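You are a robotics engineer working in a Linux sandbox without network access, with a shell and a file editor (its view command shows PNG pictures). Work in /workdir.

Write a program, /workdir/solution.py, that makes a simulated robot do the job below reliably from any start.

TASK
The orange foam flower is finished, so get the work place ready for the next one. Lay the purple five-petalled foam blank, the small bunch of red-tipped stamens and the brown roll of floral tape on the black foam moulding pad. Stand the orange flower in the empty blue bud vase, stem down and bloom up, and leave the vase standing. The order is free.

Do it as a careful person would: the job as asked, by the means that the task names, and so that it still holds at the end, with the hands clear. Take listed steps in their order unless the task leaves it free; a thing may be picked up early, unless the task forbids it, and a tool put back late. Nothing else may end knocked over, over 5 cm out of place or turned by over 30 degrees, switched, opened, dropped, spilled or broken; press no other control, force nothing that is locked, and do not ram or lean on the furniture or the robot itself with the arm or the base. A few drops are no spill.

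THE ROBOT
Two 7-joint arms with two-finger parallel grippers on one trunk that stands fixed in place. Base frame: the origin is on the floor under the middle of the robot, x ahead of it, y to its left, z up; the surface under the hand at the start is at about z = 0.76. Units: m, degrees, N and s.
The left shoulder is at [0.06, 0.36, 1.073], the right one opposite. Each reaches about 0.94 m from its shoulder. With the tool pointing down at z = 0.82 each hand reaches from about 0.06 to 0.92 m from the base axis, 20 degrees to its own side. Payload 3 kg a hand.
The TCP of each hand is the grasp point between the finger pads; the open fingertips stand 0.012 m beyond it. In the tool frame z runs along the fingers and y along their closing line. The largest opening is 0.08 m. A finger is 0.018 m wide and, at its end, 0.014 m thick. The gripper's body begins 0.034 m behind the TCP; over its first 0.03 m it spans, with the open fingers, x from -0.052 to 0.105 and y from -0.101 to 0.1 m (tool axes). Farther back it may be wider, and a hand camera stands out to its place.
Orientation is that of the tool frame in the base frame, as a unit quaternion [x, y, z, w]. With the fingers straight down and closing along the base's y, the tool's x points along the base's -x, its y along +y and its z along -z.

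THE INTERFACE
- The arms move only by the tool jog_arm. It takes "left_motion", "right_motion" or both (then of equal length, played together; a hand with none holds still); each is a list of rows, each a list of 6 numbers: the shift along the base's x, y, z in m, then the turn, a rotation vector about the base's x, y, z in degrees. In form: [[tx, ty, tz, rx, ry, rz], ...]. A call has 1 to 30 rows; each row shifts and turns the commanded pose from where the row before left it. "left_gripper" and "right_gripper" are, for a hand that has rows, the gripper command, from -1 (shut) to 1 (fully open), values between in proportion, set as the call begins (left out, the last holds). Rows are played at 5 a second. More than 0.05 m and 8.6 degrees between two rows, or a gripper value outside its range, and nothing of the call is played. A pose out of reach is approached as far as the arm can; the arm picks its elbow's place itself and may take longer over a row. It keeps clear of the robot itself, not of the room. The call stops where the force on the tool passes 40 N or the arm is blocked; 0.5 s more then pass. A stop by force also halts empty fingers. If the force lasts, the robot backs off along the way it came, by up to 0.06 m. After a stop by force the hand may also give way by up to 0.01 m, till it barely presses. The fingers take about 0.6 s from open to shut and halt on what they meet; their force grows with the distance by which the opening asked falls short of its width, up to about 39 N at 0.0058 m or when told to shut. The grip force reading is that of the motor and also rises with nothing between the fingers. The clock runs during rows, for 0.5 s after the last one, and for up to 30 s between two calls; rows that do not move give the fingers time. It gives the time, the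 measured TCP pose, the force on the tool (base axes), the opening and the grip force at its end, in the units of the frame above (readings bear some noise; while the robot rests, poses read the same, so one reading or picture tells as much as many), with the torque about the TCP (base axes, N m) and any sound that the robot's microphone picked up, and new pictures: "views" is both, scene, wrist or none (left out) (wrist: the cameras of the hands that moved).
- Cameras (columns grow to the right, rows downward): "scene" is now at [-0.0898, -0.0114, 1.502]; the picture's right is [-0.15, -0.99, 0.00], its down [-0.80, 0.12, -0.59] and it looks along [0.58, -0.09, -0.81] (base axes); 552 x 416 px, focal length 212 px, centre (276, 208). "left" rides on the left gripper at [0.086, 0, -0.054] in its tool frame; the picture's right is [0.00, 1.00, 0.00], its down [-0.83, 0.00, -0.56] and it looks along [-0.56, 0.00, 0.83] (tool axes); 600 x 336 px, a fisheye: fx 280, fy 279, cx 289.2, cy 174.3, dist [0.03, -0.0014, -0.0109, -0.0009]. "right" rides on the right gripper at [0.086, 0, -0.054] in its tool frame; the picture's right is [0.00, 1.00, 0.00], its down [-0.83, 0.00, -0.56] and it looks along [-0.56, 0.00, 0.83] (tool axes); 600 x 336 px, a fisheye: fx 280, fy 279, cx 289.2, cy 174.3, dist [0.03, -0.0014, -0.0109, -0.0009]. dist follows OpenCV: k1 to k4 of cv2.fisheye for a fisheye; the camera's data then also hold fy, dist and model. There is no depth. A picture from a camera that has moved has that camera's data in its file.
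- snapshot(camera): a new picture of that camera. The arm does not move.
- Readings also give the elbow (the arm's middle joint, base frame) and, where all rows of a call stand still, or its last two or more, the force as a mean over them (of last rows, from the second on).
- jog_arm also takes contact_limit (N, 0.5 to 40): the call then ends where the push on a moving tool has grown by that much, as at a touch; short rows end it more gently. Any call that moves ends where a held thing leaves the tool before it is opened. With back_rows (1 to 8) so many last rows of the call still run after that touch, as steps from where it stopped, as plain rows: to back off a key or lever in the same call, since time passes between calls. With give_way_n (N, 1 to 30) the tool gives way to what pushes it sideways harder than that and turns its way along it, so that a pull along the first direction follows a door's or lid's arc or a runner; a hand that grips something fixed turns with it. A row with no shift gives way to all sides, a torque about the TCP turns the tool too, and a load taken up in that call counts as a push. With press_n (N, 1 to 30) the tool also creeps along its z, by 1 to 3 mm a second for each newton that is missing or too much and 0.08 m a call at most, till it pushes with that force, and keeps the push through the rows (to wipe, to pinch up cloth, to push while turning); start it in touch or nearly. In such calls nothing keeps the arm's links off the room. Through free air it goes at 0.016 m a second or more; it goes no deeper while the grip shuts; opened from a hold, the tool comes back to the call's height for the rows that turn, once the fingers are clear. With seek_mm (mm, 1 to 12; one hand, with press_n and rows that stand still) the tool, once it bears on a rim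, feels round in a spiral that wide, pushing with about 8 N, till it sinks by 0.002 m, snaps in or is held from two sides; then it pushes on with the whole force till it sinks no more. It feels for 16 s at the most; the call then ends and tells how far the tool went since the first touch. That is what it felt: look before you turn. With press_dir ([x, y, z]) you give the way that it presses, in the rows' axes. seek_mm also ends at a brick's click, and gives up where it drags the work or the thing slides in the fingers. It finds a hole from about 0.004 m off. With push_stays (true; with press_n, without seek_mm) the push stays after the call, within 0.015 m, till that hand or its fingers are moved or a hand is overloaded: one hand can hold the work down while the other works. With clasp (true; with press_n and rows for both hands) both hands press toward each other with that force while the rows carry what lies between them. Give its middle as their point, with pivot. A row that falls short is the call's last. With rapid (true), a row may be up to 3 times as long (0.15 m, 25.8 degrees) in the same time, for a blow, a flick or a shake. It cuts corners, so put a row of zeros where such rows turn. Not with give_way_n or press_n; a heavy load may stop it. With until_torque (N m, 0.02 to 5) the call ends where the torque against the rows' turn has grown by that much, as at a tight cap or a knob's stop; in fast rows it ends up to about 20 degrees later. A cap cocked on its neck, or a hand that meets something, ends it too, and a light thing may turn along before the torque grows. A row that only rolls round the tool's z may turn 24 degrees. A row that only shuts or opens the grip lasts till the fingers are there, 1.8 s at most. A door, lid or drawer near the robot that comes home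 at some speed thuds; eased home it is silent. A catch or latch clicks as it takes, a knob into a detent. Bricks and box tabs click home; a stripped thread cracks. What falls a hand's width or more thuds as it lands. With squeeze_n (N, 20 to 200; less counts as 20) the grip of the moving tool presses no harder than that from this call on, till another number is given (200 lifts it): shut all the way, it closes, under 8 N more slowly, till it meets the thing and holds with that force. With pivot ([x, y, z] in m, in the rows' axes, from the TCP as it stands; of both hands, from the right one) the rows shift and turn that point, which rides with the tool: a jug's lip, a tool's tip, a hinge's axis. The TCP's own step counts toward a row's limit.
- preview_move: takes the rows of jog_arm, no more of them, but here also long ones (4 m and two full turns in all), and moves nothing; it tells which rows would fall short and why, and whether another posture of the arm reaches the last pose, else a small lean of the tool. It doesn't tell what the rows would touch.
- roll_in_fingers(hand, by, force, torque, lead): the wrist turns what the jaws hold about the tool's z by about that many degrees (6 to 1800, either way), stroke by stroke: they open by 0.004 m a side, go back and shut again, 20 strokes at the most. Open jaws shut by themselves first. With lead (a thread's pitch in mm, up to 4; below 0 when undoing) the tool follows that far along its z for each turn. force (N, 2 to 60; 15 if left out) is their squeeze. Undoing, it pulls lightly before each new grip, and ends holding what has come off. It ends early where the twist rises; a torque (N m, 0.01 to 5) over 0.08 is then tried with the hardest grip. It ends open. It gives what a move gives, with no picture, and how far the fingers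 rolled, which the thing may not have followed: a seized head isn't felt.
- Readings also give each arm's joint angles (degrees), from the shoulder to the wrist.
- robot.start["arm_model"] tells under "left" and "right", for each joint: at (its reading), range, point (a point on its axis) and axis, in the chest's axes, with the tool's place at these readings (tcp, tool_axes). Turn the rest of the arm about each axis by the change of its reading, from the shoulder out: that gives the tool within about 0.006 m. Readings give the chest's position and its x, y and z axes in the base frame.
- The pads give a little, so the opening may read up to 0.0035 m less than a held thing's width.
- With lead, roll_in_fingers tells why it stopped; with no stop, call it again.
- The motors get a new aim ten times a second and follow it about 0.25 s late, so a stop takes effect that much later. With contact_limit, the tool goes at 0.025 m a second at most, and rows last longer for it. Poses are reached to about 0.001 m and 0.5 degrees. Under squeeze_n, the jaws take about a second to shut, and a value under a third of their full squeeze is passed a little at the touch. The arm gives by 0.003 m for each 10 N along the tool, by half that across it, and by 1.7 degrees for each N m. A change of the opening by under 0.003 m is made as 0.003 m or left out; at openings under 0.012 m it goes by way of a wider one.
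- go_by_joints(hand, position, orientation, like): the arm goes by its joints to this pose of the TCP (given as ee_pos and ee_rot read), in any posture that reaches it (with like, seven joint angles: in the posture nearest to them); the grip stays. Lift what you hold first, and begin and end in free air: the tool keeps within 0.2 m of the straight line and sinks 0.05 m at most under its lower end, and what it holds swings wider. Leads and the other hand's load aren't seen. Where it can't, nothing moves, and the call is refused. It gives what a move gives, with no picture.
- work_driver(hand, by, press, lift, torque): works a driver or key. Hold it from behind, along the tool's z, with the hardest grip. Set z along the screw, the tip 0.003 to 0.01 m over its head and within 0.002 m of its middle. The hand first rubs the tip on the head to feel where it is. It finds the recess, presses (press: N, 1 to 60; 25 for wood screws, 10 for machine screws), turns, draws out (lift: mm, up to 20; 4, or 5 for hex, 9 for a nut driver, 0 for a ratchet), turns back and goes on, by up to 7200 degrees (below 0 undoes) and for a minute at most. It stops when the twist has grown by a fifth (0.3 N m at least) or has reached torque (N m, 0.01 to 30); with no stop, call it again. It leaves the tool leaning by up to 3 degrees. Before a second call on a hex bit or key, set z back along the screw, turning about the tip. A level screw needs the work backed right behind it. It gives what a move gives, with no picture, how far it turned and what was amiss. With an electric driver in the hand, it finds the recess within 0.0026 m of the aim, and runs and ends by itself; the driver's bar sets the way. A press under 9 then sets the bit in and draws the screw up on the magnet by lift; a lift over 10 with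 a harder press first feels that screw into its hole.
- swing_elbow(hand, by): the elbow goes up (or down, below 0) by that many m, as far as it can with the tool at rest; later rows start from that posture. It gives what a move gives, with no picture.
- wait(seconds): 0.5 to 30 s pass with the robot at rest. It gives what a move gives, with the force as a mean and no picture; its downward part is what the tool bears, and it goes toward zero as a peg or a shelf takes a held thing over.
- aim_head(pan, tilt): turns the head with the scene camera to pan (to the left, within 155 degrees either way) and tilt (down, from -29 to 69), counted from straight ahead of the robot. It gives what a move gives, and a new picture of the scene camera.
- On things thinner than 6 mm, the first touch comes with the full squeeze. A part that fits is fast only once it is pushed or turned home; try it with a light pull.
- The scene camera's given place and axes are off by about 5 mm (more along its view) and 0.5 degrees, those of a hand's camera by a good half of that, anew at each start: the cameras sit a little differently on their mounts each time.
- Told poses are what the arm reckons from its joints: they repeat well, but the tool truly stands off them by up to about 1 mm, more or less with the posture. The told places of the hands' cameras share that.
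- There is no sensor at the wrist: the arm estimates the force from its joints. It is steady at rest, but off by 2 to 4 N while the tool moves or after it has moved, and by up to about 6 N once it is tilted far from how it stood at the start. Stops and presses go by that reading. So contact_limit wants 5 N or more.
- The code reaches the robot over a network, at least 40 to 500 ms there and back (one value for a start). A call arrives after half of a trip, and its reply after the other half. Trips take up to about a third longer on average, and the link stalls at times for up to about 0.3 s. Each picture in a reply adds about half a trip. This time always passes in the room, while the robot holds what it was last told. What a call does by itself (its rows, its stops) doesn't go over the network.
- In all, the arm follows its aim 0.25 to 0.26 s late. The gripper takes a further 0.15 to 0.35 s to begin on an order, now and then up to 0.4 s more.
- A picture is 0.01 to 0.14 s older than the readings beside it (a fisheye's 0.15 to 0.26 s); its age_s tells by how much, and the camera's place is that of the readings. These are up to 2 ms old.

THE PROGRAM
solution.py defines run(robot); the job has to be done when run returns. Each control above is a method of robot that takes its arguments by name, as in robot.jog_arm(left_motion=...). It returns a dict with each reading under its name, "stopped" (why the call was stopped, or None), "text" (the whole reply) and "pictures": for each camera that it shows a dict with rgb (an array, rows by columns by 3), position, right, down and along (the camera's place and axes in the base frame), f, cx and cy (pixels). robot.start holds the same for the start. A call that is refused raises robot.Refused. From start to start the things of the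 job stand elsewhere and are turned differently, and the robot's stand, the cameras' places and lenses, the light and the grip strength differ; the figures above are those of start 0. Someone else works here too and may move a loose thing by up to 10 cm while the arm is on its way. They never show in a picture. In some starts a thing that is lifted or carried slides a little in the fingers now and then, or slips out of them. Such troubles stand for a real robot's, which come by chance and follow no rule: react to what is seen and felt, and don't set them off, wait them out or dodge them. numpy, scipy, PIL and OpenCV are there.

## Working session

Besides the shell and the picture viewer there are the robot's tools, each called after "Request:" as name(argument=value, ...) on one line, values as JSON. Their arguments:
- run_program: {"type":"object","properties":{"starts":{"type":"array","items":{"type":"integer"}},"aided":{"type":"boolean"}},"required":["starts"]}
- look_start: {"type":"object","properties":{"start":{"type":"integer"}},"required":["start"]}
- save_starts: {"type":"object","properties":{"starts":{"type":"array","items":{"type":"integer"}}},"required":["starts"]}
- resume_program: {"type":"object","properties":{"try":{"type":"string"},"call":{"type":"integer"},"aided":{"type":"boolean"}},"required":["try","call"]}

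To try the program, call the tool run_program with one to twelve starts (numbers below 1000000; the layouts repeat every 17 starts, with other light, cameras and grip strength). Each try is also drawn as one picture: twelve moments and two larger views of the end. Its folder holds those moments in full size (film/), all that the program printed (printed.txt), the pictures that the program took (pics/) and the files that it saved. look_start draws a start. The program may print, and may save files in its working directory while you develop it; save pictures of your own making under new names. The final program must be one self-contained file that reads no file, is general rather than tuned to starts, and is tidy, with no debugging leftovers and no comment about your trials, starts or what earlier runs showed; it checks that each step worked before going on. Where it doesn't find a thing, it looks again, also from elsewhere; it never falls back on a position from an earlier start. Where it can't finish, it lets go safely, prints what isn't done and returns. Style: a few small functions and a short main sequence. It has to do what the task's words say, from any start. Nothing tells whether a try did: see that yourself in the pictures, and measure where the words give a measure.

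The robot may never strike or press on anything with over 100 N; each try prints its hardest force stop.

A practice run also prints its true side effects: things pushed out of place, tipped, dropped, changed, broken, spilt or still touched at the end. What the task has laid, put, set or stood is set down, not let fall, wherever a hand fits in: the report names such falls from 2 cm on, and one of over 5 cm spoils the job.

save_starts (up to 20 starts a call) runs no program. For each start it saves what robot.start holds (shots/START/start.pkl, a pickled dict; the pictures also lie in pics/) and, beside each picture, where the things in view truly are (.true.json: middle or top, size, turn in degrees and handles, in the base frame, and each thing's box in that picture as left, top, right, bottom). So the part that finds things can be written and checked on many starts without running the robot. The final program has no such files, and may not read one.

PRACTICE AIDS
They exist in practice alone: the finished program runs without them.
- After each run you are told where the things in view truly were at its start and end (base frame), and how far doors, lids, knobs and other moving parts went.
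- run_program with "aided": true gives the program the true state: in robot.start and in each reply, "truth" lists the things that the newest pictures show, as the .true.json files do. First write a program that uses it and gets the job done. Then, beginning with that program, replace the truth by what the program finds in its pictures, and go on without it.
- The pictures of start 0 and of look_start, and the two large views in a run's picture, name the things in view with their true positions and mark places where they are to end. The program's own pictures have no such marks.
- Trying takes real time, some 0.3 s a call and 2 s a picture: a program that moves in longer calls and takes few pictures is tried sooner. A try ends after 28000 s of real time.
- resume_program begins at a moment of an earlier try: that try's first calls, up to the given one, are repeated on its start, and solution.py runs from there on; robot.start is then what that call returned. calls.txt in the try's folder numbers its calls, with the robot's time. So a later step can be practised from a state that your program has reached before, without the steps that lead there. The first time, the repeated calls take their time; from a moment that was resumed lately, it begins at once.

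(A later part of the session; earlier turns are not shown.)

Request:
run_program(starts=[114,118,119,120,121,122])

```text
start 114: the program ran to its end; ended at 231 s after 163 calls; force stops 0; side effects: none; picture: runs/042_start114/film.png
truly, at the start (base frame, m): floral tape roll middle [0.437, 0.067, 0.766], turned 69.0 degrees; moulding pad middle [0.757, -0.003, 0.766]; foam flower blank middle [0.55, -0.1, 0.76], its own corners [[0.526, -0.119, 0.76], [0.56, -0.128, 0.76], [0.58, -0.095, 0.76], [0.551, -0.071, 0.76]], 100% lying open; stamen bunch middle [0.513, -0.363, 0.763], turned 81.0 degrees; foam flower middle [0.578, 0.173, 0.775], turned -90.0 degrees; blue bud vase top [0.72, 0.151, 0.768], turned 168.0 degrees; foam leaf middle [0.686, 0.36, 0.764], its own corners [[0.675, 0.383, 0.764], [0.671, 0.342, 0.764], [0.692, 0.337, 0.764], [0.705, 0.377, 0.764]], 100% lying open; bud vase middle [0.72, 0.151, 0.812], turned 168.0 degrees; blank tray middle [0.725, 0.41, 0.767], turned -90.0 degrees; foam flower blank middle [0.761, 0.41, 0.764], its own corners [[0.731, 0.406, 0.764], [0.756, 0.381, 0.764], [0.789, 0.399, 0.764], [0.777, 0.434, 0.764]], 100% lying open; foam flower blank middle [0.683, -0.155, 0.763], its own corners [[0.652, -0.156, 0.763], [0.674, -0.183, 0.763], [0.71, -0.169, 0.763], [0.702, -0.133, 0.763]], 100% lying open; foam leaf middle [0.685, 0.462, 0.764], its own corners [[0.667, 0.48, 0.764], [0.677, 0.44, 0.764], [0.698, 0.442, 0.764], [0.697, 0.484, 0.764]], 100% lying open; foam flower blank middle [0.761, 0.484, 0.764], its own corners [[0.733, 0.496, 0.764], [0.741, 0.462, 0.764], [0.78, 0.46, 0.764], [0.787, 0.496, 0.764]], 100% lying open; foam flower blank middle [0.741, 0.04, 0.769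], its own corners [[0.714, 0.052, 0.769], [0.722, 0.018, 0.769], [0.76, 0.016, 0.769], [0.768, 0.052, 0.769]], 100% lying open; iron middle [0.886, -0.236, 0.858], turned -63.0 degrees; ball tool middle [0.873, 0.39, 0.77], turned 90.0 degrees
truly, at the end (base frame, m): floral tape roll middle [0.806, -0.076, 0.775], turned 121.0 degrees; moulding pad middle [0.757, -0.003, 0.766]; foam flower blank middle [0.726, -0.028, 0.772], its own corners [[0.704, -0.045, 0.771], [0.74, -0.049, 0.769], [0.755, -0.022, 0.776], [0.725, -0.002, 0.77]], 98% lying open; stamen bunch middle [0.727, -0.083, 0.772], turned -88.0 degrees; foam flower middle [0.712, 0.147, 0.855], turned -151.0 degrees; blue bud vase top [0.72, 0.151, 0.768], turned 168.0 degrees; art brush middle [0.645, -0.52, 0.765], turned -88.0 degrees; foam leaf middle [0.685, 0.462, 0.764], its own corners [[0.667, 0.48, 0.764], [0.677, 0.44, 0.764], [0.698, 0.442, 0.764], [0.697, 0.484, 0.764]], 100% lying open; sponge middle [0.705, -0.435, 0.776]; foam leaf middle [0.686, 0.36, 0.764], its own corners [[0.675, 0.383, 0.764], [0.671, 0.342, 0.764], [0.692, 0.337, 0.764], [0.705, 0.377, 0.764]], 100% lying open; blank tray middle [0.725, 0.41, 0.767], turned -90.0 degrees; index card middle [0.705, -0.575, 0.761], turned -93.0 degrees; foam flower blank middle [0.761, 0.484, 0.764], its own corners [[0.733, 0.496, 0.764], [0.741, 0.462, 0.764], [0.78, 0.46, 0.764], [0.787, 0.496, 0.764]], 100% lying open; foam flower blank middle [0.761, 0.41, 0.764], its own corners [[0.731, 0.406, 0.764], [0.756, 0.381, 0.764], [0.789, 0.399, 0.764], [0.777, 0.434, 0.764]], 100% lying open
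stamens: stopped in row 3 (right hand): the held thing left the tool; the commanded pose is now the measured one
All done.

start 118: the program ran to its end; ended at 254 s after 165 calls; force stops 0; side effects: none; picture: runs/042_start118/film.png
truly, at the start (base frame, m): floral tape roll middle [0.387, -0.081, 0.766], turned -108.0 degrees; moulding pad middle [0.657, -0.103, 0.766]; foam flower blank middle [0.45, -0.2, 0.76], its own corners [[0.426, -0.219, 0.76], [0.46, -0.228, 0.76], [0.48, -0.195, 0.76], [0.451, -0.171, 0.76]], 100% lying open; stamen bunch middle [0.295, -0.23, 0.763], turned -67.0 degrees; foam flower middle [0.478, 0.073, 0.775], turned -90.0 degrees; blue bud vase top [0.635, 0.127, 0.768], turned -133.0 degrees; foam flower blank middle [0.583, -0.255, 0.763], its own corners [[0.552, -0.256, 0.763], [0.574, -0.283, 0.763], [0.61, -0.269, 0.763], [0.602, -0.233, 0.763]], 100% lying open; foam leaf middle [0.586, 0.26, 0.764], its own corners [[0.575, 0.283, 0.764], [0.571, 0.242, 0.764], [0.592, 0.237, 0.764], [0.605, 0.277, 0.764]], 100% lying open; foam leaf middle [0.585, 0.362, 0.764], its own corners [[0.567, 0.38, 0.764], [0.577, 0.34, 0.764], [0.598, 0.343, 0.764], [0.597, 0.384, 0.764]], 100% lying open; blank tray middle [0.625, 0.31, 0.767], turned -90.0 degrees; bud vase middle [0.635, 0.127, 0.812], turned -133.0 degrees; foam flower blank middle [0.661, 0.31, 0.764], its own corners [[0.631, 0.306, 0.764], [0.655, 0.281, 0.764], [0.689, 0.299, 0.764], [0.677, 0.334, 0.764]], 100% lying open; iron middle [0.786, -0.336, 0.858], turned -63.0 degrees; foam flower blank middle [0.661, 0.384, 0.764], its own corners [[0.633, 0.396, 0.764], [0.641, 0.362, 0.764], [0.68, 0.36, 0.764], [0.687, 0.396, 0.764]],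 100% lying open; foam flower blank middle [0.641, -0.06, 0.769], its own corners [[0.614, -0.048, 0.769], [0.622, -0.082, 0.769], [0.66, -0.084, 0.769], [0.668, -0.048, 0.769]], 100% lying open; cutting mat middle [0.725, -0.15, 0.761], turned -90.0 degrees
truly, at the end (base frame, m): floral tape roll middle [0.684, -0.107, 0.775], turned -98.0 degrees; moulding pad middle [0.657, -0.103, 0.766]; foam flower blank middle [0.626, -0.125, 0.773], its own corners [[0.605, -0.141, 0.771], [0.638, -0.145, 0.77], [0.654, -0.121, 0.77], [0.622, -0.101, 0.772]], 89% lying open; stamen bunch middle [0.643, -0.183, 0.772], turned -74.0 degrees; foam flower middle [0.626, 0.125, 0.855], turned -150.0 degrees; blue bud vase top [0.635, 0.127, 0.768], turned -133.0 degrees; foam leaf middle [0.585, 0.362, 0.764], its own corners [[0.567, 0.38, 0.764], [0.577, 0.34, 0.764], [0.598, 0.343, 0.764], [0.597, 0.384, 0.764]], 100% lying open; sponge middle [0.605, -0.535, 0.776]; foam flower blank middle [0.583, -0.255, 0.763], its own corners [[0.552, -0.256, 0.763], [0.574, -0.283, 0.763], [0.61, -0.269, 0.763], [0.602, -0.233, 0.763]], 100% lying open; foam flower blank middle [0.661, 0.384, 0.764], its own corners [[0.633, 0.396, 0.764], [0.641, 0.362, 0.764], [0.68, 0.36, 0.764], [0.687, 0.396, 0.764]], 100% lying open; blank tray middle [0.625, 0.31, 0.767], turned -90.0 degrees; foam leaf middle [0.586, 0.26, 0.764], its own corners [[0.575, 0.283, 0.764], [0.571, 0.242, 0.764], [0.592, 0.237, 0.764], [0.605, 0.277, 0.764]], 100% lying open; art brush middle [0.545, -0.62, 0.765], turned -88.0 degrees; foam flower blank middle [0.661, 0.31, 0.764], its own corners [[0.631, 0.306, 0.764], [0.655, 0.281, 0.764], [0.689, 0.299, 0.764], [0.677, 0.334, 0.764]], 100% lying open; drying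 tray middle [0.7, 0.53, 0.771], turned -90.0 degrees; iron middle [0.786, -0.336, 0.858], turned -63.0 degrees
stamens: stopped in row 4 (right hand): the held thing left the tool; the commanded pose is now the measured one
All done.

start 119: the program ran to its end; ended at 215 s after 151 calls; force stops 0; side effects: none; picture: runs/042_start119/film.png
truly, at the start (base frame, m): floral tape roll middle [0.531, 0.019, 0.766], turned -12.0 degrees; moulding pad middle [0.757, -0.003, 0.766]; foam flower blank middle [0.55, -0.1, 0.76], its own corners [[0.526, -0.119, 0.76], [0.56, -0.128, 0.76], [0.58, -0.095, 0.76], [0.551, -0.071, 0.76]], 100% lying open; stamen bunch middle [0.464, -0.398, 0.763], turned -109.0 degrees; foam flower middle [0.578, 0.173, 0.775], turned -90.0 degrees; blue bud vase top [0.767, 0.143, 0.768], turned 98.0 degrees; foam flower blank middle [0.683, -0.155, 0.763], its own corners [[0.652, -0.156, 0.763], [0.674, -0.183, 0.763], [0.71, -0.169, 0.763], [0.702, -0.133, 0.763]], 100% lying open; foam leaf middle [0.686, 0.36, 0.764], its own corners [[0.675, 0.384, 0.764], [0.671, 0.342, 0.764], [0.692, 0.338, 0.764], [0.705, 0.377, 0.764]], 100% lying open; iron middle [0.886, -0.236, 0.858], turned -63.0 degrees; bud vase middle [0.767, 0.143, 0.812], turned 98.0 degrees; blank tray middle [0.725, 0.41, 0.767], turned -90.0 degrees; foam leaf middle [0.685, 0.462, 0.764], its own corners [[0.667, 0.48, 0.764], [0.677, 0.44, 0.764], [0.698, 0.443, 0.764], [0.697, 0.485, 0.764]], 100% lying open; foam flower blank middle [0.741, 0.04, 0.769], its own corners [[0.714, 0.052, 0.769], [0.722, 0.018, 0.769], [0.76, 0.016, 0.769], [0.768, 0.053, 0.769]], 100% lying open; cutting mat middle [0.825, -0.05, 0.761], turned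 -90.0 degrees; foam flower blank middle [0.761, 0.41, 0.764], its own corners [[0.731, 0.406, 0.764], [0.755, 0.381, 0.764], [0.789, 0.399, 0.764], [0.777, 0.434, 0.764]], 100% lying open; sponge middle [0.705, -0.435, 0.776]
truly, at the end (base frame, m): floral tape roll middle [0.79, -0.009, 0.775], turned -13.0 degrees; moulding pad middle [0.757, -0.003, 0.766]; foam flower blank middle [0.731, -0.025, 0.772], its own corners [[0.711, -0.042, 0.772], [0.744, -0.044, 0.769], [0.76, -0.02, 0.769], [0.726, -0.002, 0.776]], 88% lying open; stamen bunch middle [0.746, -0.079, 0.772], turned -86.0 degrees; foam flower middle [0.76, 0.138, 0.855], turned -148.0 degrees; blue bud vase top [0.767, 0.143, 0.768], turned 98.0 degrees; art brush middle [0.645, -0.52, 0.765], turned -88.0 degrees; foam leaf middle [0.685, 0.462, 0.764], its own corners [[0.667, 0.48, 0.764], [0.677, 0.44, 0.764], [0.698, 0.443, 0.764], [0.697, 0.485, 0.764]], 100% lying open; sponge middle [0.705, -0.435, 0.776]; foam leaf middle [0.686, 0.36, 0.764], its own corners [[0.675, 0.384, 0.764], [0.671, 0.342, 0.764], [0.692, 0.338, 0.764], [0.705, 0.377, 0.764]], 100% lying open; blank tray middle [0.725, 0.41, 0.767], turned -90.0 degrees; index card middle [0.705, -0.575, 0.761], turned -93.0 degrees; foam flower blank middle [0.761, 0.484, 0.764], its own corners [[0.733, 0.496, 0.764], [0.741, 0.462, 0.764], [0.78, 0.46, 0.764], [0.787, 0.497, 0.764]], 100% lying open; foam flower blank middle [0.761, 0.41, 0.764], its own corners [[0.731, 0.406, 0.764], [0.755, 0.381, 0.764], [0.789, 0.399, 0.764], [0.777, 0.434, 0.764]], 100% lying open
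All done.

start 120: the program ran to its end; ended at 208 s after 147 calls; force stops 0; side effects: none; picture: runs/042_start120/film.png
truly, at the start (base frame, m): floral tape roll middle [0.414, -0.097, 0.766], turned 2.0 degrees; moulding pad middle [0.757, -0.053, 0.766]; foam flower blank middle [0.55, -0.15, 0.76], its own corners [[0.526, -0.169, 0.76], [0.56, -0.178, 0.76], [0.58, -0.145, 0.76], [0.551, -0.121, 0.76]], 100% lying open; stamen bunch middle [0.579, -0.005, 0.763], turned -137.0 degrees; foam flower middle [0.578, 0.123, 0.775], turned -90.0 degrees; blue bud vase top [0.716, 0.134, 0.768], turned -19.0 degrees; foam flower blank middle [0.683, -0.205, 0.763], its own corners [[0.652, -0.206, 0.763], [0.674, -0.233, 0.763], [0.71, -0.219, 0.763], [0.702, -0.183, 0.763]], 100% lying open; bud vase middle [0.716, 0.134, 0.812], turned -19.0 degrees; iron middle [0.886, -0.286, 0.858], turned -63.0 degrees; foam leaf middle [0.686, 0.31, 0.764], its own corners [[0.675, 0.333, 0.764], [0.671, 0.292, 0.764], [0.692, 0.287, 0.764], [0.705, 0.327, 0.764]], 100% lying open; sponge middle [0.705, -0.485, 0.776]; foam flower blank middle [0.741, -0.01, 0.769], its own corners [[0.714, 0.002, 0.769], [0.722, -0.032, 0.769], [0.76, -0.034, 0.769], [0.768, 0.002, 0.769]], 100% lying open; foam leaf middle [0.685, 0.412, 0.764], its own corners [[0.667, 0.43, 0.764], [0.677, 0.39, 0.764], [0.698, 0.392, 0.764], [0.697, 0.434, 0.764]], 100% lying open; blank tray middle [0.725, 0.36, 0.767], turned -90.0 degrees; cutting mat middle [0.825, -0.1, 0.761], turned -90.0 degrees; foam flower blank middle [0.761, 0.36, 0.764], its own corners [[0.731, 0.356, 0.764], [0.756, 0.331, 0.764], [0.789, 0.349, 0.764], [0.777, 0.384, 0.764]], 100% lying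 open
truly, at the end (base frame, m): floral tape roll middle [0.785, -0.058, 0.775], turned 17.0 degrees; moulding pad middle [0.757, -0.053, 0.766]; foam flower blank middle [0.728, -0.074, 0.773], its own corners [[0.707, -0.093, 0.77], [0.742, -0.096, 0.772], [0.749, -0.057, 0.769], [0.726, -0.052, 0.77]], 90% lying open; stamen bunch middle [0.742, -0.127, 0.771], turned -87.0 degrees; foam flower middle [0.708, 0.132, 0.855], turned -151.0 degrees; blue bud vase top [0.716, 0.134, 0.768], turned -19.0 degrees; foam leaf middle [0.685, 0.412, 0.764], its own corners [[0.667, 0.43, 0.764], [0.677, 0.39, 0.764], [0.698, 0.392, 0.764], [0.697, 0.434, 0.764]], 100% lying open; sponge middle [0.705, -0.485, 0.776]; art brush middle [0.645, -0.57, 0.765], turned -88.0 degrees; foam leaf middle [0.686, 0.31, 0.764], its own corners [[0.675, 0.333, 0.764], [0.671, 0.292, 0.764], [0.692, 0.287, 0.764], [0.705, 0.327, 0.764]], 100% lying open; blank tray middle [0.725, 0.36, 0.767], turned -90.0 degrees; foam flower blank middle [0.683, -0.205, 0.763], its own corners [[0.652, -0.206, 0.763], [0.674, -0.233, 0.763], [0.71, -0.219, 0.763], [0.702, -0.183, 0.763]], 100% lying open; foam flower blank middle [0.761, 0.434, 0.764], its own corners [[0.733, 0.446, 0.764], [0.741, 0.412, 0.764], [0.78, 0.41, 0.764], [0.787, 0.446, 0.764]], 100% lying open
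All done.

start 121: the program ran to its end; ended at 227 s after 152 calls; force stops 0; side effects: none; picture: runs/042_start121/film.png
truly, at the start (base frame, m): floral tape roll middle [0.418, -0.013, 0.766], turned -34.0 degrees; moulding pad middle [0.707, 0.047, 0.766]; foam flower blank middle [0.5, -0.05, 0.76], its own corners [[0.476, -0.069, 0.76], [0.51, -0.078, 0.76], [0.53, -0.045, 0.76], [0.501, -0.021, 0.76]], 100% lying open; stamen bunch middle [0.463, -0.349, 0.763], turned 119.0 degrees; foam flower middle [0.528, 0.223, 0.775], turned -90.0 degrees; blue bud vase top [0.709, 0.28, 0.768], turned -75.0 degrees; iron middle [0.836, -0.186, 0.858], turned -63.0 degrees; foam flower blank middle [0.633, -0.105, 0.763], its own corners [[0.602, -0.106, 0.763], [0.624, -0.133, 0.763], [0.66, -0.119, 0.763], [0.652, -0.083, 0.763]], 100% lying open; foam leaf middle [0.636, 0.41, 0.764], its own corners [[0.625, 0.434, 0.764], [0.621, 0.392, 0.764], [0.642, 0.388, 0.764], [0.655, 0.427, 0.764]], 100% lying open; bud vase middle [0.709, 0.28, 0.812], turned -75.0 degrees; sponge middle [0.655, -0.385, 0.776]; blank tray middle [0.675, 0.46, 0.767], turned -90.0 degrees; cutting mat middle [0.775, 0.0, 0.761], turned -90.0 degrees; foam leaf middle [0.635, 0.512, 0.764], its own corners [[0.617, 0.53, 0.764], [0.627, 0.49, 0.764], [0.648, 0.493, 0.764], [0.647, 0.535, 0.764]], 100% lying open; foam flower blank middle [0.711, 0.46, 0.764], its own corners [[0.681, 0.456, 0.764], [0.705, 0.431, 0.764], [0.739, 0.449, 0.764], [0.727, 0.484, 0.764]], 100% lying open; foam flower blank middle [0.691, 0.09, 0.769], its own corners [[0.664, 0.102, 0.769], [0.672, 0.068, 0.769], [0.71, 0.066, 0.769], [0.718, 0.103, 0.769]], 100% lying open
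truly, at the end (base frame, m): floral tape roll middle [0.737, 0.04, 0.775], turned -20.0 degrees; moulding pad middle [0.707, 0.047, 0.766]; foam flower blank middle [0.676, 0.028, 0.772], its own corners [[0.653, 0.013, 0.772], [0.683, 0.005, 0.774], [0.705, 0.03, 0.77], [0.677, 0.053, 0.774]], 95% lying open; stamen bunch middle [0.728, -0.027, 0.771], turned 93.0 degrees; foam flower middle [0.708, 0.272, 0.855], turned -156.0 degrees; blue bud vase top [0.709, 0.28, 0.768], turned -75.0 degrees; art brush middle [0.595, -0.47, 0.765], turned -88.0 degrees; foam leaf middle [0.636, 0.41, 0.764], its own corners [[0.625, 0.434, 0.764], [0.621, 0.392, 0.764], [0.642, 0.388, 0.764], [0.655, 0.427, 0.764]], 100% lying open; sponge middle [0.655, -0.385, 0.776]; foam leaf middle [0.635, 0.512, 0.764], its own corners [[0.617, 0.53, 0.764], [0.627, 0.49, 0.764], [0.648, 0.493, 0.764], [0.647, 0.535, 0.764]], 100% lying open; blank tray middle [0.675, 0.46, 0.767], turned -90.0 degrees; index card middle [0.655, -0.525, 0.761], turned -93.0 degrees; foam flower blank middle [0.711, 0.46, 0.764], its own corners [[0.681, 0.456, 0.764], [0.705, 0.431, 0.764], [0.739, 0.449, 0.764], [0.727, 0.484, 0.764]], 100% lying open; foam flower blank middle [0.711, 0.534, 0.764], its own corners [[0.683, 0.546, 0.764], [0.691, 0.512, 0.764], [0.73, 0.51, 0.764], [0.737, 0.547, 0.764]], 100% lying open; bud vase middle [0.709, 0.28, 0.812], turned -75.0 degrees
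All done.

start 122: the program ran to its end; ended at 207 s after 145 calls; force stops 0; side effects: none; picture: runs/042_start122/film.png
truly, at the start (base frame, m): floral tape roll middle [0.457, -0.109, 0.766], turned -67.0 degrees; moulding pad middle [0.757, -0.103, 0.766]; foam flower blank middle [0.55, -0.2, 0.76], its own corners [[0.526, -0.219, 0.76], [0.56, -0.228, 0.76], [0.58, -0.195, 0.76], [0.551, -0.171, 0.76]], 100% lying open; stamen bunch middle [0.545, -0.425, 0.763], turned -161.0 degrees; foam flower middle [0.578, 0.073, 0.775], turned -90.0 degrees; blue bud vase top [0.719, 0.032, 0.768], turned 177.0 degrees; bud vase middle [0.719, 0.032, 0.812], turned 177.0 degrees; foam leaf middle [0.686, 0.26, 0.764], its own corners [[0.675, 0.283, 0.764], [0.671, 0.242, 0.764], [0.692, 0.237, 0.764], [0.705, 0.277, 0.764]], 100% lying open; foam flower blank middle [0.683, -0.255, 0.763], its own corners [[0.652, -0.256, 0.763], [0.674, -0.283, 0.763], [0.71, -0.269, 0.763], [0.702, -0.233, 0.763]], 100% lying open; blank tray middle [0.725, 0.31, 0.767], turned -90.0 degrees; foam leaf middle [0.685, 0.362, 0.764], its own corners [[0.667, 0.38, 0.764], [0.677, 0.34, 0.764], [0.698, 0.342, 0.764], [0.697, 0.384, 0.764]], 100% lying open; foam flower blank middle [0.761, 0.31, 0.764], its own corners [[0.731, 0.306, 0.764], [0.755, 0.281, 0.764], [0.789, 0.299, 0.764], [0.777, 0.334, 0.764]], 100% lying open; foam flower blank middle [0.741, -0.06, 0.769], its own corners [[0.714, -0.048, 0.769], [0.722, -0.082, 0.769], [0.76, -0.084, 0.769], [0.768, -0.048, 0.769]], 100% lying open; foam flower blank middle [0.761, 0.384, 0.764], its own corners [[0.733, 0.396, 0.764], [0.741, 0.362, 0.764], [0.78, 0.36, 0.764], [0.787, 0.396, 0.764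]], 100% lying open; iron middle [0.886, -0.336, 0.858], turned -63.0 degrees; ball tool middle [0.873, 0.29, 0.77], turned 90.0 degrees
truly, at the end (base frame, m): floral tape roll middle [0.779, -0.109, 0.775], turned -55.0 degrees; moulding pad middle [0.757, -0.103, 0.766]; foam flower blank middle [0.728, -0.123, 0.78], its own corners [[0.709, -0.138, 0.793], [0.74, -0.145, 0.776], [0.755, -0.117, 0.769], [0.725, -0.097, 0.778]], 85% lying open; stamen bunch middle [0.777, -0.175, 0.773], turned 96.0 degrees; foam flower middle [0.716, 0.037, 0.853], turned -150.0 degrees; blue bud vase top [0.719, 0.032, 0.768], turned 177.0 degrees; foam leaf middle [0.685, 0.362, 0.764], its own corners [[0.667, 0.38, 0.764], [0.677, 0.34, 0.764], [0.698, 0.342, 0.764], [0.697, 0.384, 0.764]], 100% lying open; foam flower blank middle [0.683, -0.255, 0.763], its own corners [[0.652, -0.256, 0.763], [0.674, -0.283, 0.763], [0.71, -0.269, 0.763], [0.702, -0.233, 0.763]], 100% lying open; sponge middle [0.705, -0.535, 0.776]; art brush middle [0.645, -0.62, 0.765], turned -88.0 degrees; foam leaf middle [0.686, 0.26, 0.764], its own corners [[0.675, 0.283, 0.764], [0.671, 0.242, 0.764], [0.692, 0.237, 0.764], [0.705, 0.277, 0.764]], 100% lying open; blank tray middle [0.725, 0.31, 0.767], turned -90.0 degrees; foam flower blank middle [0.761, 0.384, 0.764], its own corners [[0.733, 0.396, 0.764], [0.741, 0.362, 0.764], [0.78, 0.36, 0.764], [0.787, 0.396, 0.764]], 100% lying open
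truly, parts that move: iron heat dial turns from 0 (shut) to 270 (open) degrees: 0 at the start, 0 to 0 on the way, 0 at the end
All done.
```

```bash
cd /workdir; wc main.py; cat main.py
```

```text
  556  3204 25423 main.py
"""Lays the purple blank, the stamens and the brown tape on the moulding pad and stands the orange flower in the vase.

Things are found by projecting small point models of them into the pictures of the hand cameras.
A pose on the table is (x, y, yaw). Units are metres, degrees and newtons, in the base frame.
"""
from collections import namedtuple

import cv2
import numpy as np
from scipy.ndimage import map_coordinates
from scipy.spatial.transform import Rotation

TABLE = 0.76
PAD_TOP = TABLE + 0.008
PAD_HALF = np.array([0.0665, 0.097])
BESIDE_PAD = np.array([0, 0.15, 0])  # where the search for the vase begins
VASE_MOUTH = TABLE + 0.102
STEM = 0.125  # from the flower's grip point to the end of its stem
HIGH = TABLE + 0.29  # the fingertips clear everything on the table
UP = np.array([0.0, 0.0, 1.0])
CAMERA_ON_TOOL = [0.086, 0, -0.054]
SHOULDERS = {"left": [0.06, 0.36], "right": [0.06, -0.36]}
EASY_POSTURE = [0, -25, 0, 145, 0, 60, 0]
TRIES = 10

# The jaws' opening to go in with, to close to, the least that shows a hold, and to let go with.
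Jaws = namedtuple("Jaws", "wide shut holding loose")
JAWS = {
    "purple blank": Jaws(0.018, 0, 0.0006, 0.028),
    "tape roll": Jaws(0.03, 0, 0.004, 0.018),
    "stamens": Jaws(0.043, 0.022, 0.02, 0.036),
    "flower": Jaws(0.04, 0, 0.0004, 0.07),
}
# A thing's preferred spot in the pad's frame, the radius it needs there, the grip point from that spot,
# and the fingertips' height over the pad as they let go.
Spot = namedtuple("Spot", "preferred radius grip height")
SPOTS = {
    "purple blank": Spot([-0.031, -0.018, 0], 0.03, [0, 0, 0], 0.011),
    "tape roll": Spot([0.031, -0.004, 0], 0.031, [0, -0.029, 0], 0.009),
    "stamens": Spot([-0.003, -0.066, 0], 0.021, [0, -0.008, 0], 0.002),
}


class Failure(Exception):
    """A step did not work."""


# Geometry

def heading(degrees):
    angle = np.radians(degrees)
    return np.stack([np.cos(angle), np.sin(angle), 0 * angle], -1)


def attitude(yaw, pitch):
    """The fingers point down, swung by pitch toward the heading yaw; the camera is behind them."""
    return Rotation.from_euler("ZY", [yaw, 180 - pitch], degrees=True)


def at(place, z):
    return np.array([place[0], place[1], z])


def grid(*axes):
    return np.stack(np.meshgrid(*axes, indexing="ij"), -1).reshape(-1, len(axes))


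def arcs(radii, heights, angles=np.arange(0, 360, 20)):
    radius, z, angle = grid(radii, heights, angles).T
    return radius[:, None] * heading(angle) + z[:, None] * UP


def outline(half, z):
    corners = np.c_[half * [[1, 1], [1, -1], [-1, -1], [-1, 1], [1, 1]], [z] * 5]
    return np.linspace(corners[:-1], corners[1:], 12).reshape(-1, 3)


def placed(points, poses, z):
    """The points of a model at each of the poses, as an array of poses by points by 3."""
    poses, points = np.atleast_2d(poses)[:, None], np.atleast_2d(points)
    turned = points[:, :1] * heading(poses[..., 2]) + points[:, 1:2] * heading(poses[..., 2] + 90)
    return poses * [1, 1, 0] + turned + (points[:, 2:] + z) * UP


# Seeing

# The turn after which a thing looks the same, the least score that counts, and the cue that its points show.
Model = namedtuple("Model", "period least parts")
PETALS = np.arange(0, 360, 72)
VASE_WALL = np.vstack([arcs([r], [z]) for r, z in ((.018, .006), (.02, .025), (.017, .055), (.013, .085), (.012, .1))])
RING = [
    ("brown", arcs([0.026, 0.031], [0.003, 0.012])),
    ("not brown", arcs([0.014, 0.043], [0.006]))]
FAN = [
    ("red", arcs([0.0205], [0.003], np.linspace(-34, 34, 11)) + [0.007, 0, 0]),
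    ("pale", arcs([0.004, 0.008, 0.012], [0.003], np.linspace(-22, 22, 5)) + [0.007, 0, 0]),
    ("not red", arcs([0.029], [0.003], np.linspace(-34, 34, 7)) + [0.007, 0, 0])]
MODELS = {
    "pad": Model(180, 0.8, [
        ("dark", outline(PAD_HALF - 0.012, 0.008)),
        ("dark", outline(PAD_HALF - 0.003, 0.008)),
        ("not dark", outline(PAD_HALF + 0.005, 0.006))]),
    "vase": Model(0, 0.65, [
        ("blue", arcs([0.005], [0.02, 0.05, 0.08], PETALS)),
        ("blue", VASE_WALL)]),
    "flower": Model(360, 0.7, [
        ("orange", grid([0.024, 0.03, 0.036], np.linspace(-0.018, 0.018, 5), [0.027, 0.04])),
        ("stem", np.linspace([-0.12, 0, 0.003], [0, 0, 0.02], 30)),
        ("not orange", grid([0.002, 0.056], [-0.015, 0.015], [0.025]))]),
    "raised bloom": Model(0, 0.75, [
        ("orange", arcs([0.006, 0.014], [0.172], PETALS))]),
    "purple blank": Model(72, 0.7, [
        ("purple", arcs([0.008], [0])),
        ("purple", arcs([0.02, 0.028], [0], np.r_[PETALS - 3, PETALS + 3])),
        ("not purple", np.vstack([arcs([0.026], [0], PETALS + 36), arcs([0.034], [0], PETALS)]))]),
    "purple blank on the pad": Model(0, 0.78, [
        ("pink or purple", arcs([0.006, 0.012, 0.018], [0.002])),
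        ("not pink or purple", arcs([0.036], [0.002]))]),
    "tape roll": Model(0, 0.7, RING),
    "tape roll on the pad": Model(0, 0.78, RING),
    "stamens": Model(360, 0.55, FAN + [
        ("wire", np.linspace([-0.023, 0, 0.001], [0.006, 0, 0.002], 15)),
        ("not pale", grid([-0.005, 0.001, 0.007], [-0.009, 0.009], [0]))]),
    "stamens on the pad": Model(360, 0.78, FAN),
}


def sample(picture, image, points, outside=0.0):
    """The image's values where the fisheye camera sees these points."""
    x, y, z = ((points - picture["position"]) @ picture[axis] for axis in ("right", "down", "along"))
    radius = np.hypot(x, y) + 1e-9
    angle = np.minimum(np.arctan2(radius, z), 1.3)
    scale = angle * np.polyval([*picture["dist"][::-1], 1], angle ** 2) / radius
    pixels = [picture["cy"] + picture["fy"] * scale * y, picture["cx"] + picture["f"] * scale * x]
    return map_coordinates(image, pixels, order=1, cval=outside)


def ramp(value, low, high):
    return np.clip((value - low) / (high - low), 0, 1)


def against_cloth(rgb, glare):
    """Redness, blueness and lightness as log ratios to the pink table cloth. Glare is taken for the cloth's colour."""
    log = np.log(rgb + 8)
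    red, blue, light = log[0] - log[1], log[2] - log[1], log[1]
    bright = light > np.percentile(light, 70) - 0.5
    cloth = bright & (np.abs(red + blue - 0.3) < 0.14) & (glare.max(0) < 0.5)
    red, blue = (plane - (np.median(plane[cloth]) if cloth.any() else 0.15) for plane in (red, blue))
    return red - glare[0] * np.minimum(red, 0), blue - glare[2] * np.minimum(blue, 0), light - np.median(light[bright])


def with_cues(picture):
    """Adds maps, from 0 to 1, of colours and thin dark lines."""
    rgb = cv2.GaussianBlur(picture["rgb"].astype(np.float32), (0, 0), 0.6).transpose(2, 0, 1)
    glare = ramp(rgb, 245, 252)
    red, blue, light = against_cloth(rgb, glare)
    less_green = cv2.medianBlur(rgb[1].astype(np.uint8), 121) - rgb[1]
    log = np.log(rgb + 8)
    thin = cv2.morphologyEx(log.mean(0), cv2.MORPH_BLACKHAT, np.ones((5, 5)))
    olive = cv2.morphologyEx(0.5 * log[0] - log[1] + log[2], cv2.MORPH_BLACKHAT, np.ones((11, 11)))
    cues = {
        "purple": np.maximum(ramp(blue, 0.08, 0.22) * ramp(blue + red, -0.02, 0.08) * ramp(blue - red, 0.05, 0.15),
                             glare[2] * ramp(less_green, 4, 14)),
        "pink or purple": ramp(np.minimum(rgb[0], rgb[2]) - rgb[1], 6, 16),
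        "blue": ramp(blue - red, 0.1, 0.25) * ramp(blue + red, 0.12, 0.04) * ramp(blue, -0.06, 0.01),
        "orange": ramp(blue, -0.2, -0.45) * np.maximum(ramp(red, 0.06, 0.18), glare[0] * ramp(light, 0.05, -0.05)),
        "brown": ramp(blue, -0.08, -0.2) * ramp(light, -0.2, -0.45) * ramp(red, -0.12, -0.04),
        "red": ramp(red, 0.04, 0.3) * ramp(blue, -0.32, -0.2),
        "pale": np.maximum(ramp(red, -0.02, -0.12) * ramp(blue, -0.3, -0.2) * ramp(light, -0.9, -0.6), 0.35 * glare[0]),
        "dark": ramp(light, -0.45, -0.95),
        "stem": ramp(olive, 0.06, 0.45),
        "wire": np.maximum(ramp(thin, 0.01, 0.2), ramp(light, -0.7, -1.0)),
    }
    return {**picture, **cues, **{"not " + name: 1 - cue for name, cue in cues.items()}}


def agreement(pictures, parts):
    """From 0 to 1: how well all the parts show their cues in all the pictures."""
    means = [sample(picture, picture[cue], points).mean(-1) for cue, points in parts for picture in pictures]
    return np.prod(means, 0) ** (1 / len(means))


def climb(score, candidates, steps):
    """The best of the candidates, refined on ever finer grids, and its score."""
    best = candidates[np.argmax(score(candidates))]
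    for shrink in (1, 0.5, 0.25, 0.12):
        candidates = best + shrink * grid(*[np.linspace(-step, step, 5 if step else 1) for step in steps])
        scores = score(candidates)
        best = candidates[scores >= scores.max() - 1e-3].mean(0)
    return best, scores.max()


def best_match(pictures, name, centre, reach, z):
    """Tries the whole model, turned every way, at the spots where its first part fits best."""
    period, _, parts = MODELS[name]
    step = 0.008 if name == "pad" else 0.003
    cue, points = parts[0]
    middle = points.mean(0) * [1, 1, 0]
    spots = placed(grid(*[np.arange(-r, r, step) for r in reach * np.ones(2)], [0]), centre, 0)[0]
    fits = agreement(pictures, [(cue, placed((points - middle) * [0.6, 0.6, 1] if period == 360 else points, spots, z))])
    yaws = np.arange(0, period or 1, 3) - period / 2
    poses = spots[np.argsort(-fits)[:150], None] - middle[0] * heading(yaws) + yaws[:, None] * UP
    return climb(lambda tried: agreement(pictures, [(c, placed(p, tried, z)) for c, p in parts]),
                 poses.reshape(-1, 3), [1.4 * step, 1.4 * step, 5 if period else 0])


def locate(pictures, name, centre, reach, z=TABLE):
    """The pose of the thing within reach of the centre, resting at height z, or None."""
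    pose, score = best_match(pictures, name, centre, reach, z)
    return pose if score >= MODELS[name].least else None


def stem_end(pictures, grip):
    """Where the stem that hangs from the grip point ends."""
    shares = np.linspace(0.4, 0.92, 24)[:, None]
    ends = grip + grid(np.arange(-0.02, 0.02, 0.002), np.arange(-0.06, 0.06, 0.002), [-STEM])
    end, score = climb(lambda tried: agreement(pictures, [("stem", grip + shares * (tried[:, None] - grip))]),
                       ends, [0.003, 0.003, 0])
    return end if score >= 0.35 else None


def within_pad(place, pad, margin):
    return np.all(np.abs(heading(pad[2] + np.array([0, 90])) @ at(place - pad, 0)) < PAD_HALF + margin)


def on_pad(picture, name, pad):
    pose = locate([picture], name + " on the pad", pad, PAD_HALF - 0.006, PAD_TOP)
    return pose is not None and within_pad(pose, pad, -0.45 * SPOTS[name].radius)


def in_vase(picture, pad):
    vase = locate([picture], "vase", pad + BESIDE_PAD, 0.22)
    return vase is not None and locate([picture], "raised bloom", vase, 0.03) is not None


def free_spot(picture, name, pad):
    """The bare spot on the pad that lies nearest to the thing's preferred one."""
    preferred, radius, grip, _ = SPOTS[name]
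    shifts = grid(np.arange(-0.06, 0.061, 0.003), np.arange(-0.045, 0.016, 0.003), [0])
    shifts = shifts[(shifts + preferred + grip) @ [1, -1, 0] < 0.088]  # the iron stands past the far right corner
    spots = placed(shifts + preferred, pad, 0)[0]
    bare = agreement([picture], [("dark", placed(arcs(radius * np.array([0.4, 0.8, 1.1]), [0]), spots, PAD_TOP))])
    return spots[np.argmax(bare - 4 * np.linalg.norm(shifts, axis=1))] + pad[2] * UP


def clearest_yaw(picture, name, pose):
    """The hand's yaw at which the fingers keep best off whatever lies beside a round thing."""
    yaws = np.array([0, 45, -45, 90])
    fingers = grid([-0.012, 0, 0.012], np.linspace(-0.033, 0.033, 12), [0.004]) + SPOTS[name].grip
    points = placed(fingers, at(pose, 0) + yaws[:, None] * UP, TABLE)
    others = {"purple", "brown", "pale"} - {MODELS[name].parts[0][0]}
    crowding = sum(sample(picture, picture[cue], points).mean(-1) for cue in others)
    return yaws[np.argmin(crowding + 0.0012 * np.abs(yaws))]


# Moving

class Hand:
    def __init__(self, robot, side):
        self.robot, self.side, self.reply = robot, side, robot.start
        self.held, self.trail = None, []

    def read(self, key):
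        return np.array(self.reply[f"{self.side}_{key}"])

    @property
    def position(self):
        return self.read("ee_pos")

    def angles(self):
        _, across, along = Rotation.from_quat(self.read("ee_rot")).as_matrix().T
        yaw = (np.degrees(np.arctan2(-across[0], across[1])) + 135) % 360 - 135
        return np.array([yaw, np.degrees(np.arctan2(along @ heading(yaw), -along[2]))])

    def lean_for(self, place):
        """The pitch that it takes to reach this far."""
        return np.clip((np.linalg.norm(place[:2] - SHOULDERS[self.side]) - 0.78) * 280, 0, 14)

    def look(self):
        return with_cues(self.robot.snapshot(camera=self.side)["pictures"][self.side])

    def play(self, rows, opening=None, **options):
        """Plays the rows and tells why they were stopped, if they were."""
        if opening is not None:
            options[self.side + "_gripper"] = opening / 0.04 - 1
        self.reply = self.robot.jog_arm(**{self.side + "_motion": np.asarray(rows).tolist()}, **options)
        return self.reply["stopped"]

    def stay(self, rows, opening=None, **options):
        return self.play(np.zeros((rows, 6)), opening, **options)

    def head_for(self, position, angles=None, step=0.04, **options):
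        """Goes straight toward the position and the yaw and pitch; tells why it was stopped, if it was."""
        start, shift = self.angles(), position - self.position
        end = start if angles is None else np.array(angles)
        count = int(max(np.linalg.norm(shift) / step, np.linalg.norm(end - start) / 7)) + 1
        turns = [attitude(*between) for between in np.linspace(start, end, count + 1)]
        turns[0] = Rotation.from_quat(self.read("ee_rot"))
        rows = [np.r_[shift / count, (b * a.inv()).as_rotvec(degrees=True)] for a, b in zip(turns, turns[1:])]
        for first in range(0, count, 30):
            if stopped := self.play(rows[first:first + 30], **options):
                return stopped
        return None

    def move(self, position, angles=None, **options):
        """Like head_for, but it has to arrive, and with what it holds."""
        self.trail.append((self.position, self.angles()))
        stopped = self.head_for(position, angles, **options)
        if stopped or np.linalg.norm(self.position - position) > 0.008:
            raise Failure(stopped or f"the {self.side} hand cannot reach {position.round(2)}")
        if self.held and not self.holds():
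            raise Failure("it is not between the fingers")

    def touch(self, z):
        """Lowers the hand till it meets what is expected at this height."""
        self.head_for(at(self.position, z + 0.004), contact_limit=7)
        for _ in range(2):
            self.head_for(at(self.position, z - 0.003), step=0.0012, contact_limit=5)
            if self.position[2] < z + 0.0012:
                return
        if self.position[2] > z + 0.004:
            raise Failure("something is in the fingers' way")

    def settle(self, z):
        """Creeps till the height is just right or the hand meets something."""
        stopped = self.head_for(at(self.position, z), step=0.003, contact_limit=7)
        for _ in range(6):
            error = z - self.position[2]
            if stopped or abs(error) < 0.0005:
                return
            stopped = self.play([[0, 0, 0.6 * error, 0, 0, 0]], contact_limit=7)

    def grip(self, name, **options):
        self.stay(5, JAWS[name].shut, **options)
        self.held, self.trail = name, []

    def holds(self):
        return self.read("opening") >= JAWS[self.held].holding and self.read("finger_force") > 1.5

    def let_go(self):
        self.stay(4, JAWS[self.held].loose)
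        self.held = None

    def put_back(self):
        """Takes what the hand still holds back the way it came, and lets go there."""
        if self.held:
            for position, angles in reversed(self.trail):
                if self.holds():
                    self.head_for(position, angles, contact_limit=10)
            self.let_go()

    def park(self):
        """Rises, withdraws to its own side and brings the arm into an easy posture."""
        home = np.array([0.42, 0.45 if self.side == "left" else -0.4, HIGH])
        self.head_for(at(self.position, HIGH))
        self.head_for(home, (0, 0), opening=0.08)
        try:
            self.reply = self.robot.go_by_joints(
                hand=self.side, position=home.tolist(), orientation=[0, 1, 0, 0], like=EASY_POSTURE)
        except self.robot.Refused as why:
            print(f"The {self.side} arm keeps its posture: {why}")


# The job

def view_pad(hand):
    """Finds the pad and looks at it from close by: its pose and that picture."""
    for view in grid([0.58, 0.7], [-0.08, -0.3, 0.12], [0]):
        hand.head_for(at(view, HIGH), (0, 0))
        pad = locate([hand.look()], "pad", view + [0.15, 0, 0], 0.22)
        if pad is not None:
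            hand.head_for(at(pad, HIGH - 0.02) - [0.05, 0, 0], (0, 0))
            picture = hand.look()
            pad = locate([picture], "pad", pad, 0.12)
        if pad is not None:
            return pad, picture
    raise Failure("the pad is nowhere to be seen")


def grip_pose(name, pose, picture):
    """Where, and with which yaw, the hand takes the thing."""
    if name == "flower":
        return at(pose, (pose[2] + 135) % 360 - 135)
    if name == "stamens":  # across the tips of the fan, from either end
        return at(pose + 0.026 * heading(pose[2]), (pose[2] + 60) % 180 - 60)
    yaw = clearest_yaw(picture, name, pose)
    return at(placed(SPOTS[name].grip, at(pose, yaw), 0)[0, 0], yaw)


def hover_over(hand, name, pose, grip, pad):
    """Looks from close above, following the thing if it was moved: its pose and the grip pose, or None."""
    for _ in range(3):
        angles = grip[2], hand.lean_for(grip)
        hand.move(at(grip, hand.position[2]), angles)
        hand.move(at(grip, TABLE + (0.18 if name == "flower" else 0.11)), angles, opening=JAWS[name].wide)
        picture, earlier = hand.look(), pose
        pose = locate([picture], name, earlier, 0.13)
        if pose is None:
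            return None
        if name in SPOTS and within_pad(pose, pad, 0):
            pose, _ = best_match([picture], name + " on the pad", pose, 0.02, PAD_TOP)
        grip = grip_pose(name, pose, picture)
        if np.linalg.norm((pose - earlier)[:2]) < 0.02:
            return pose, grip
    return None


def find(hand, name, pad):
    """Searches the table, from the front of the pad outward, and ends over the thing: its pose and the grip pose."""
    sideways = [0.15, 0.35, -0.05] if hand.side == "left" else [-0.08, -0.33, 0.06]
    for view in grid([-0.26, -0.1], sideways, [0]) + at(pad, 0):
        hand.head_for(at(hand.position, max(hand.position[2], HIGH - 0.03)))
        hand.head_for(at(view, HIGH - 0.03), (0, -12), opening=0.08)
        picture = hand.look()
        pose = locate([picture], name, view, 0.2)
        if pose is not None and pose[0] < pad[0] + 0.09:  # other stamens and tape lie behind the pad
            if found := hover_over(hand, name, pose, grip_pose(name, pose, picture), pad):
                return found
    raise Failure("it is nowhere to be seen")


def take(hand, name, pad, fingertips):
    """Lowers the hand, whose fingertips are this far below the TCP, and shuts it on the thing."""
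    across = (JAWS[name].wide / 2 + 0.007) * heading(hand.angles()[0] + 90)
    over_pad = any(within_pad(hand.position + side * across, pad, 0.008) for side in (1, -1))
    if name == "purple blank":  # too thin to take by its edge: pinch up a fold
        hand.touch((PAD_TOP if over_pad else TABLE) + fingertips + 0.001)
        hand.stay(2, press_n=6)
        hand.grip(name, press_n=6)
    elif over_pad:  # the soft pad shifts when it is pressed
        hand.settle(PAD_TOP + fingertips + 0.0013)
        hand.grip(name)
    else:
        hand.touch(TABLE + fingertips)
        hand.grip(name)


def lay_on_pad(hand, name, pad, picture):
    """Takes the thing, carries it low and lets go just short of pressing the pad."""
    target = placed(SPOTS[name].grip, free_spot(picture, name, pad), 0)[0, 0]
    pose, grip = find(hand, name, pad)
    if name == "stamens":  # leaves room for the wire, whichever way it points
        target += 0.011 * heading(pad[2] + pose[2] - grip[2])
    lean = max(hand.lean_for(grip), hand.lean_for(target))
    fingertips = 0.012 * np.cos(np.radians(lean)) + 0.009 * np.sin(np.radians(lean))
    release = PAD_TOP + fingertips + SPOTS[name].height
    carry = release + 0.019
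    hand.move(at(grip, carry), (grip[2], lean))
    take(hand, name, pad, fingertips)
    hand.move(at(grip, carry), step=0.02)
    hand.move(np.array([max(grip[0], target[0] - 0.21), target[1], carry]), (pad[2], lean))
    hand.move(at(target, carry))
    now = locate([hand.look()], "pad", pad, 0.12)
    if now is not None and np.linalg.norm((now - pad)[:2]) > 0.025:
        raise Failure("the pad has been moved")
    hand.settle(release)
    hand.let_go()
    hand.move(at(target, release + 0.045), step=0.02)


def side_views(hand, vase):
    """Two pictures of the vase and the space above it, from different sides."""
    pictures = []
    for yaw in (75, 30):
        camera = at(vase, VASE_MOUTH + 0.215) - 0.28 * heading(yaw)
        hand.move(camera - attitude(yaw, 25).apply(CAMERA_ON_TOOL), (yaw, 25))
        pictures.append(hand.look())
    return pictures


def thread_stem(hand, watcher, vase):
    """Lines the stem up with the vase and dips it, till the other hand's camera shows its end inside the mouth."""
    hover = hand.position[2]
    for _ in range(8):
        pictures = side_views(watcher, vase)
        vase, end = locate(pictures, "vase", vase, 0.13), stem_end(pictures, hand.position)
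        if vase is None or end is None:
            break
        miss = at(vase - end, 0)
        if end[2] < VASE_MOUTH - 0.01 and np.linalg.norm(miss) < 0.009:
            return
        yaw, pitch = hand.angles()
        ahead = (end - hand.position) @ heading(yaw)
        swing = ahead if abs(ahead) > 0.008 else 0
        if np.linalg.norm(miss) > 0.03:
            watcher.move(watcher.position - 0.1 * heading(30))
        hand.move(at(hand.position, hover))
        hand.move(hand.position + miss + swing * heading(yaw), (yaw, pitch - np.degrees(np.arctan2(swing, STEM))))
        if np.linalg.norm(miss) < 0.003 and abs(ahead) < 0.012:
            hand.trail.append((hand.position, hand.angles()))
            hand.head_for(at(hand.position, VASE_MOUTH + STEM - 0.02), contact_limit=6)
    raise Failure("its stem could not be lined up with the vase")


def stand_flower(hand, watcher, pad, picture):
    """Takes the flower by its stem, turns it upright and lowers it into the vase till it stands on the bottom."""
    vase = locate([picture], "vase", pad + BESIDE_PAD, 0.22)
    if vase is None:
        vase = locate(side_views(watcher, pad + BESIDE_PAD), "vase", pad + BESIDE_PAD, 0.25)
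    if vase is None:
        raise Failure("the vase is nowhere to be seen")
    watcher.park()
    _, grip = find(hand, "flower", pad)
    hand.move(at(grip, TABLE + 0.07), (grip[2], 0))
    hand.head_for(at(grip, TABLE + 0.021), contact_limit=7)
    if hand.position[2] > TABLE + 0.035:
        raise Failure("something is in the hand's way")
    hand.grip("flower")
    hand.move(at(grip, TABLE + 0.06) - [0.03, 0, 0], step=0.02)
    upright, hover = (-80, 82), VASE_MOUTH + STEM + 0.035
    hand.move(at(grip, hover - 0.03) - [0.03, 0, 0], (upright[0], 0))  # turning first keeps the wrist from flipping
    hand.move(at(grip, hover) + [0, 0.06, 0], upright)
    hand.move(at(vase, hover))
    watcher.move(np.array([0.45, -0.25, HIGH + 0.03]), (30, 25))
    thread_stem(hand, watcher, vase)
    hand.head_for(at(hand.position, TABLE + STEM - 0.025), contact_limit=6)
    if hand.position[2] > TABLE + STEM + 0.035:
        raise Failure("its stem does not go into the vase")
    hand.let_go()
    hand.move(hand.position + attitude(*hand.angles()).apply([0, 0, -0.08]), step=0.02)


def unfinished(pad, picture):
    missing = [name for name in SPOTS if not on_pad(picture, name, pad)]
    if not in_vase(picture, pad):
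        missing.append("flower")
    return missing


def run(robot):
    left, right = Hand(robot, "left"), Hand(robot, "right")
    tries = dict.fromkeys(JAWS, 0)
    missing = list(JAWS)
    try:
        while True:
            right.park()
            left.park()
            pad, picture = view_pad(right)
            missing = unfinished(pad, picture)
            name = min(missing, key=lambda thing: tries[thing] // 2, default=None)
            if name is None or tries[name] == TRIES:
                break
            tries[name] += 1
            try:
                if name == "flower":
                    stand_flower(left, right, pad, picture)
                else:
                    lay_on_pad(right, name, pad, picture)
            except (Failure, robot.Refused) as why:
                print(f"{name}: {why}")
                right.put_back()
                left.put_back()
    except Failure as why:
        print(why)
    right.park()
    print("Not done: " + ", ".join(missing) if missing else "All done.")
```

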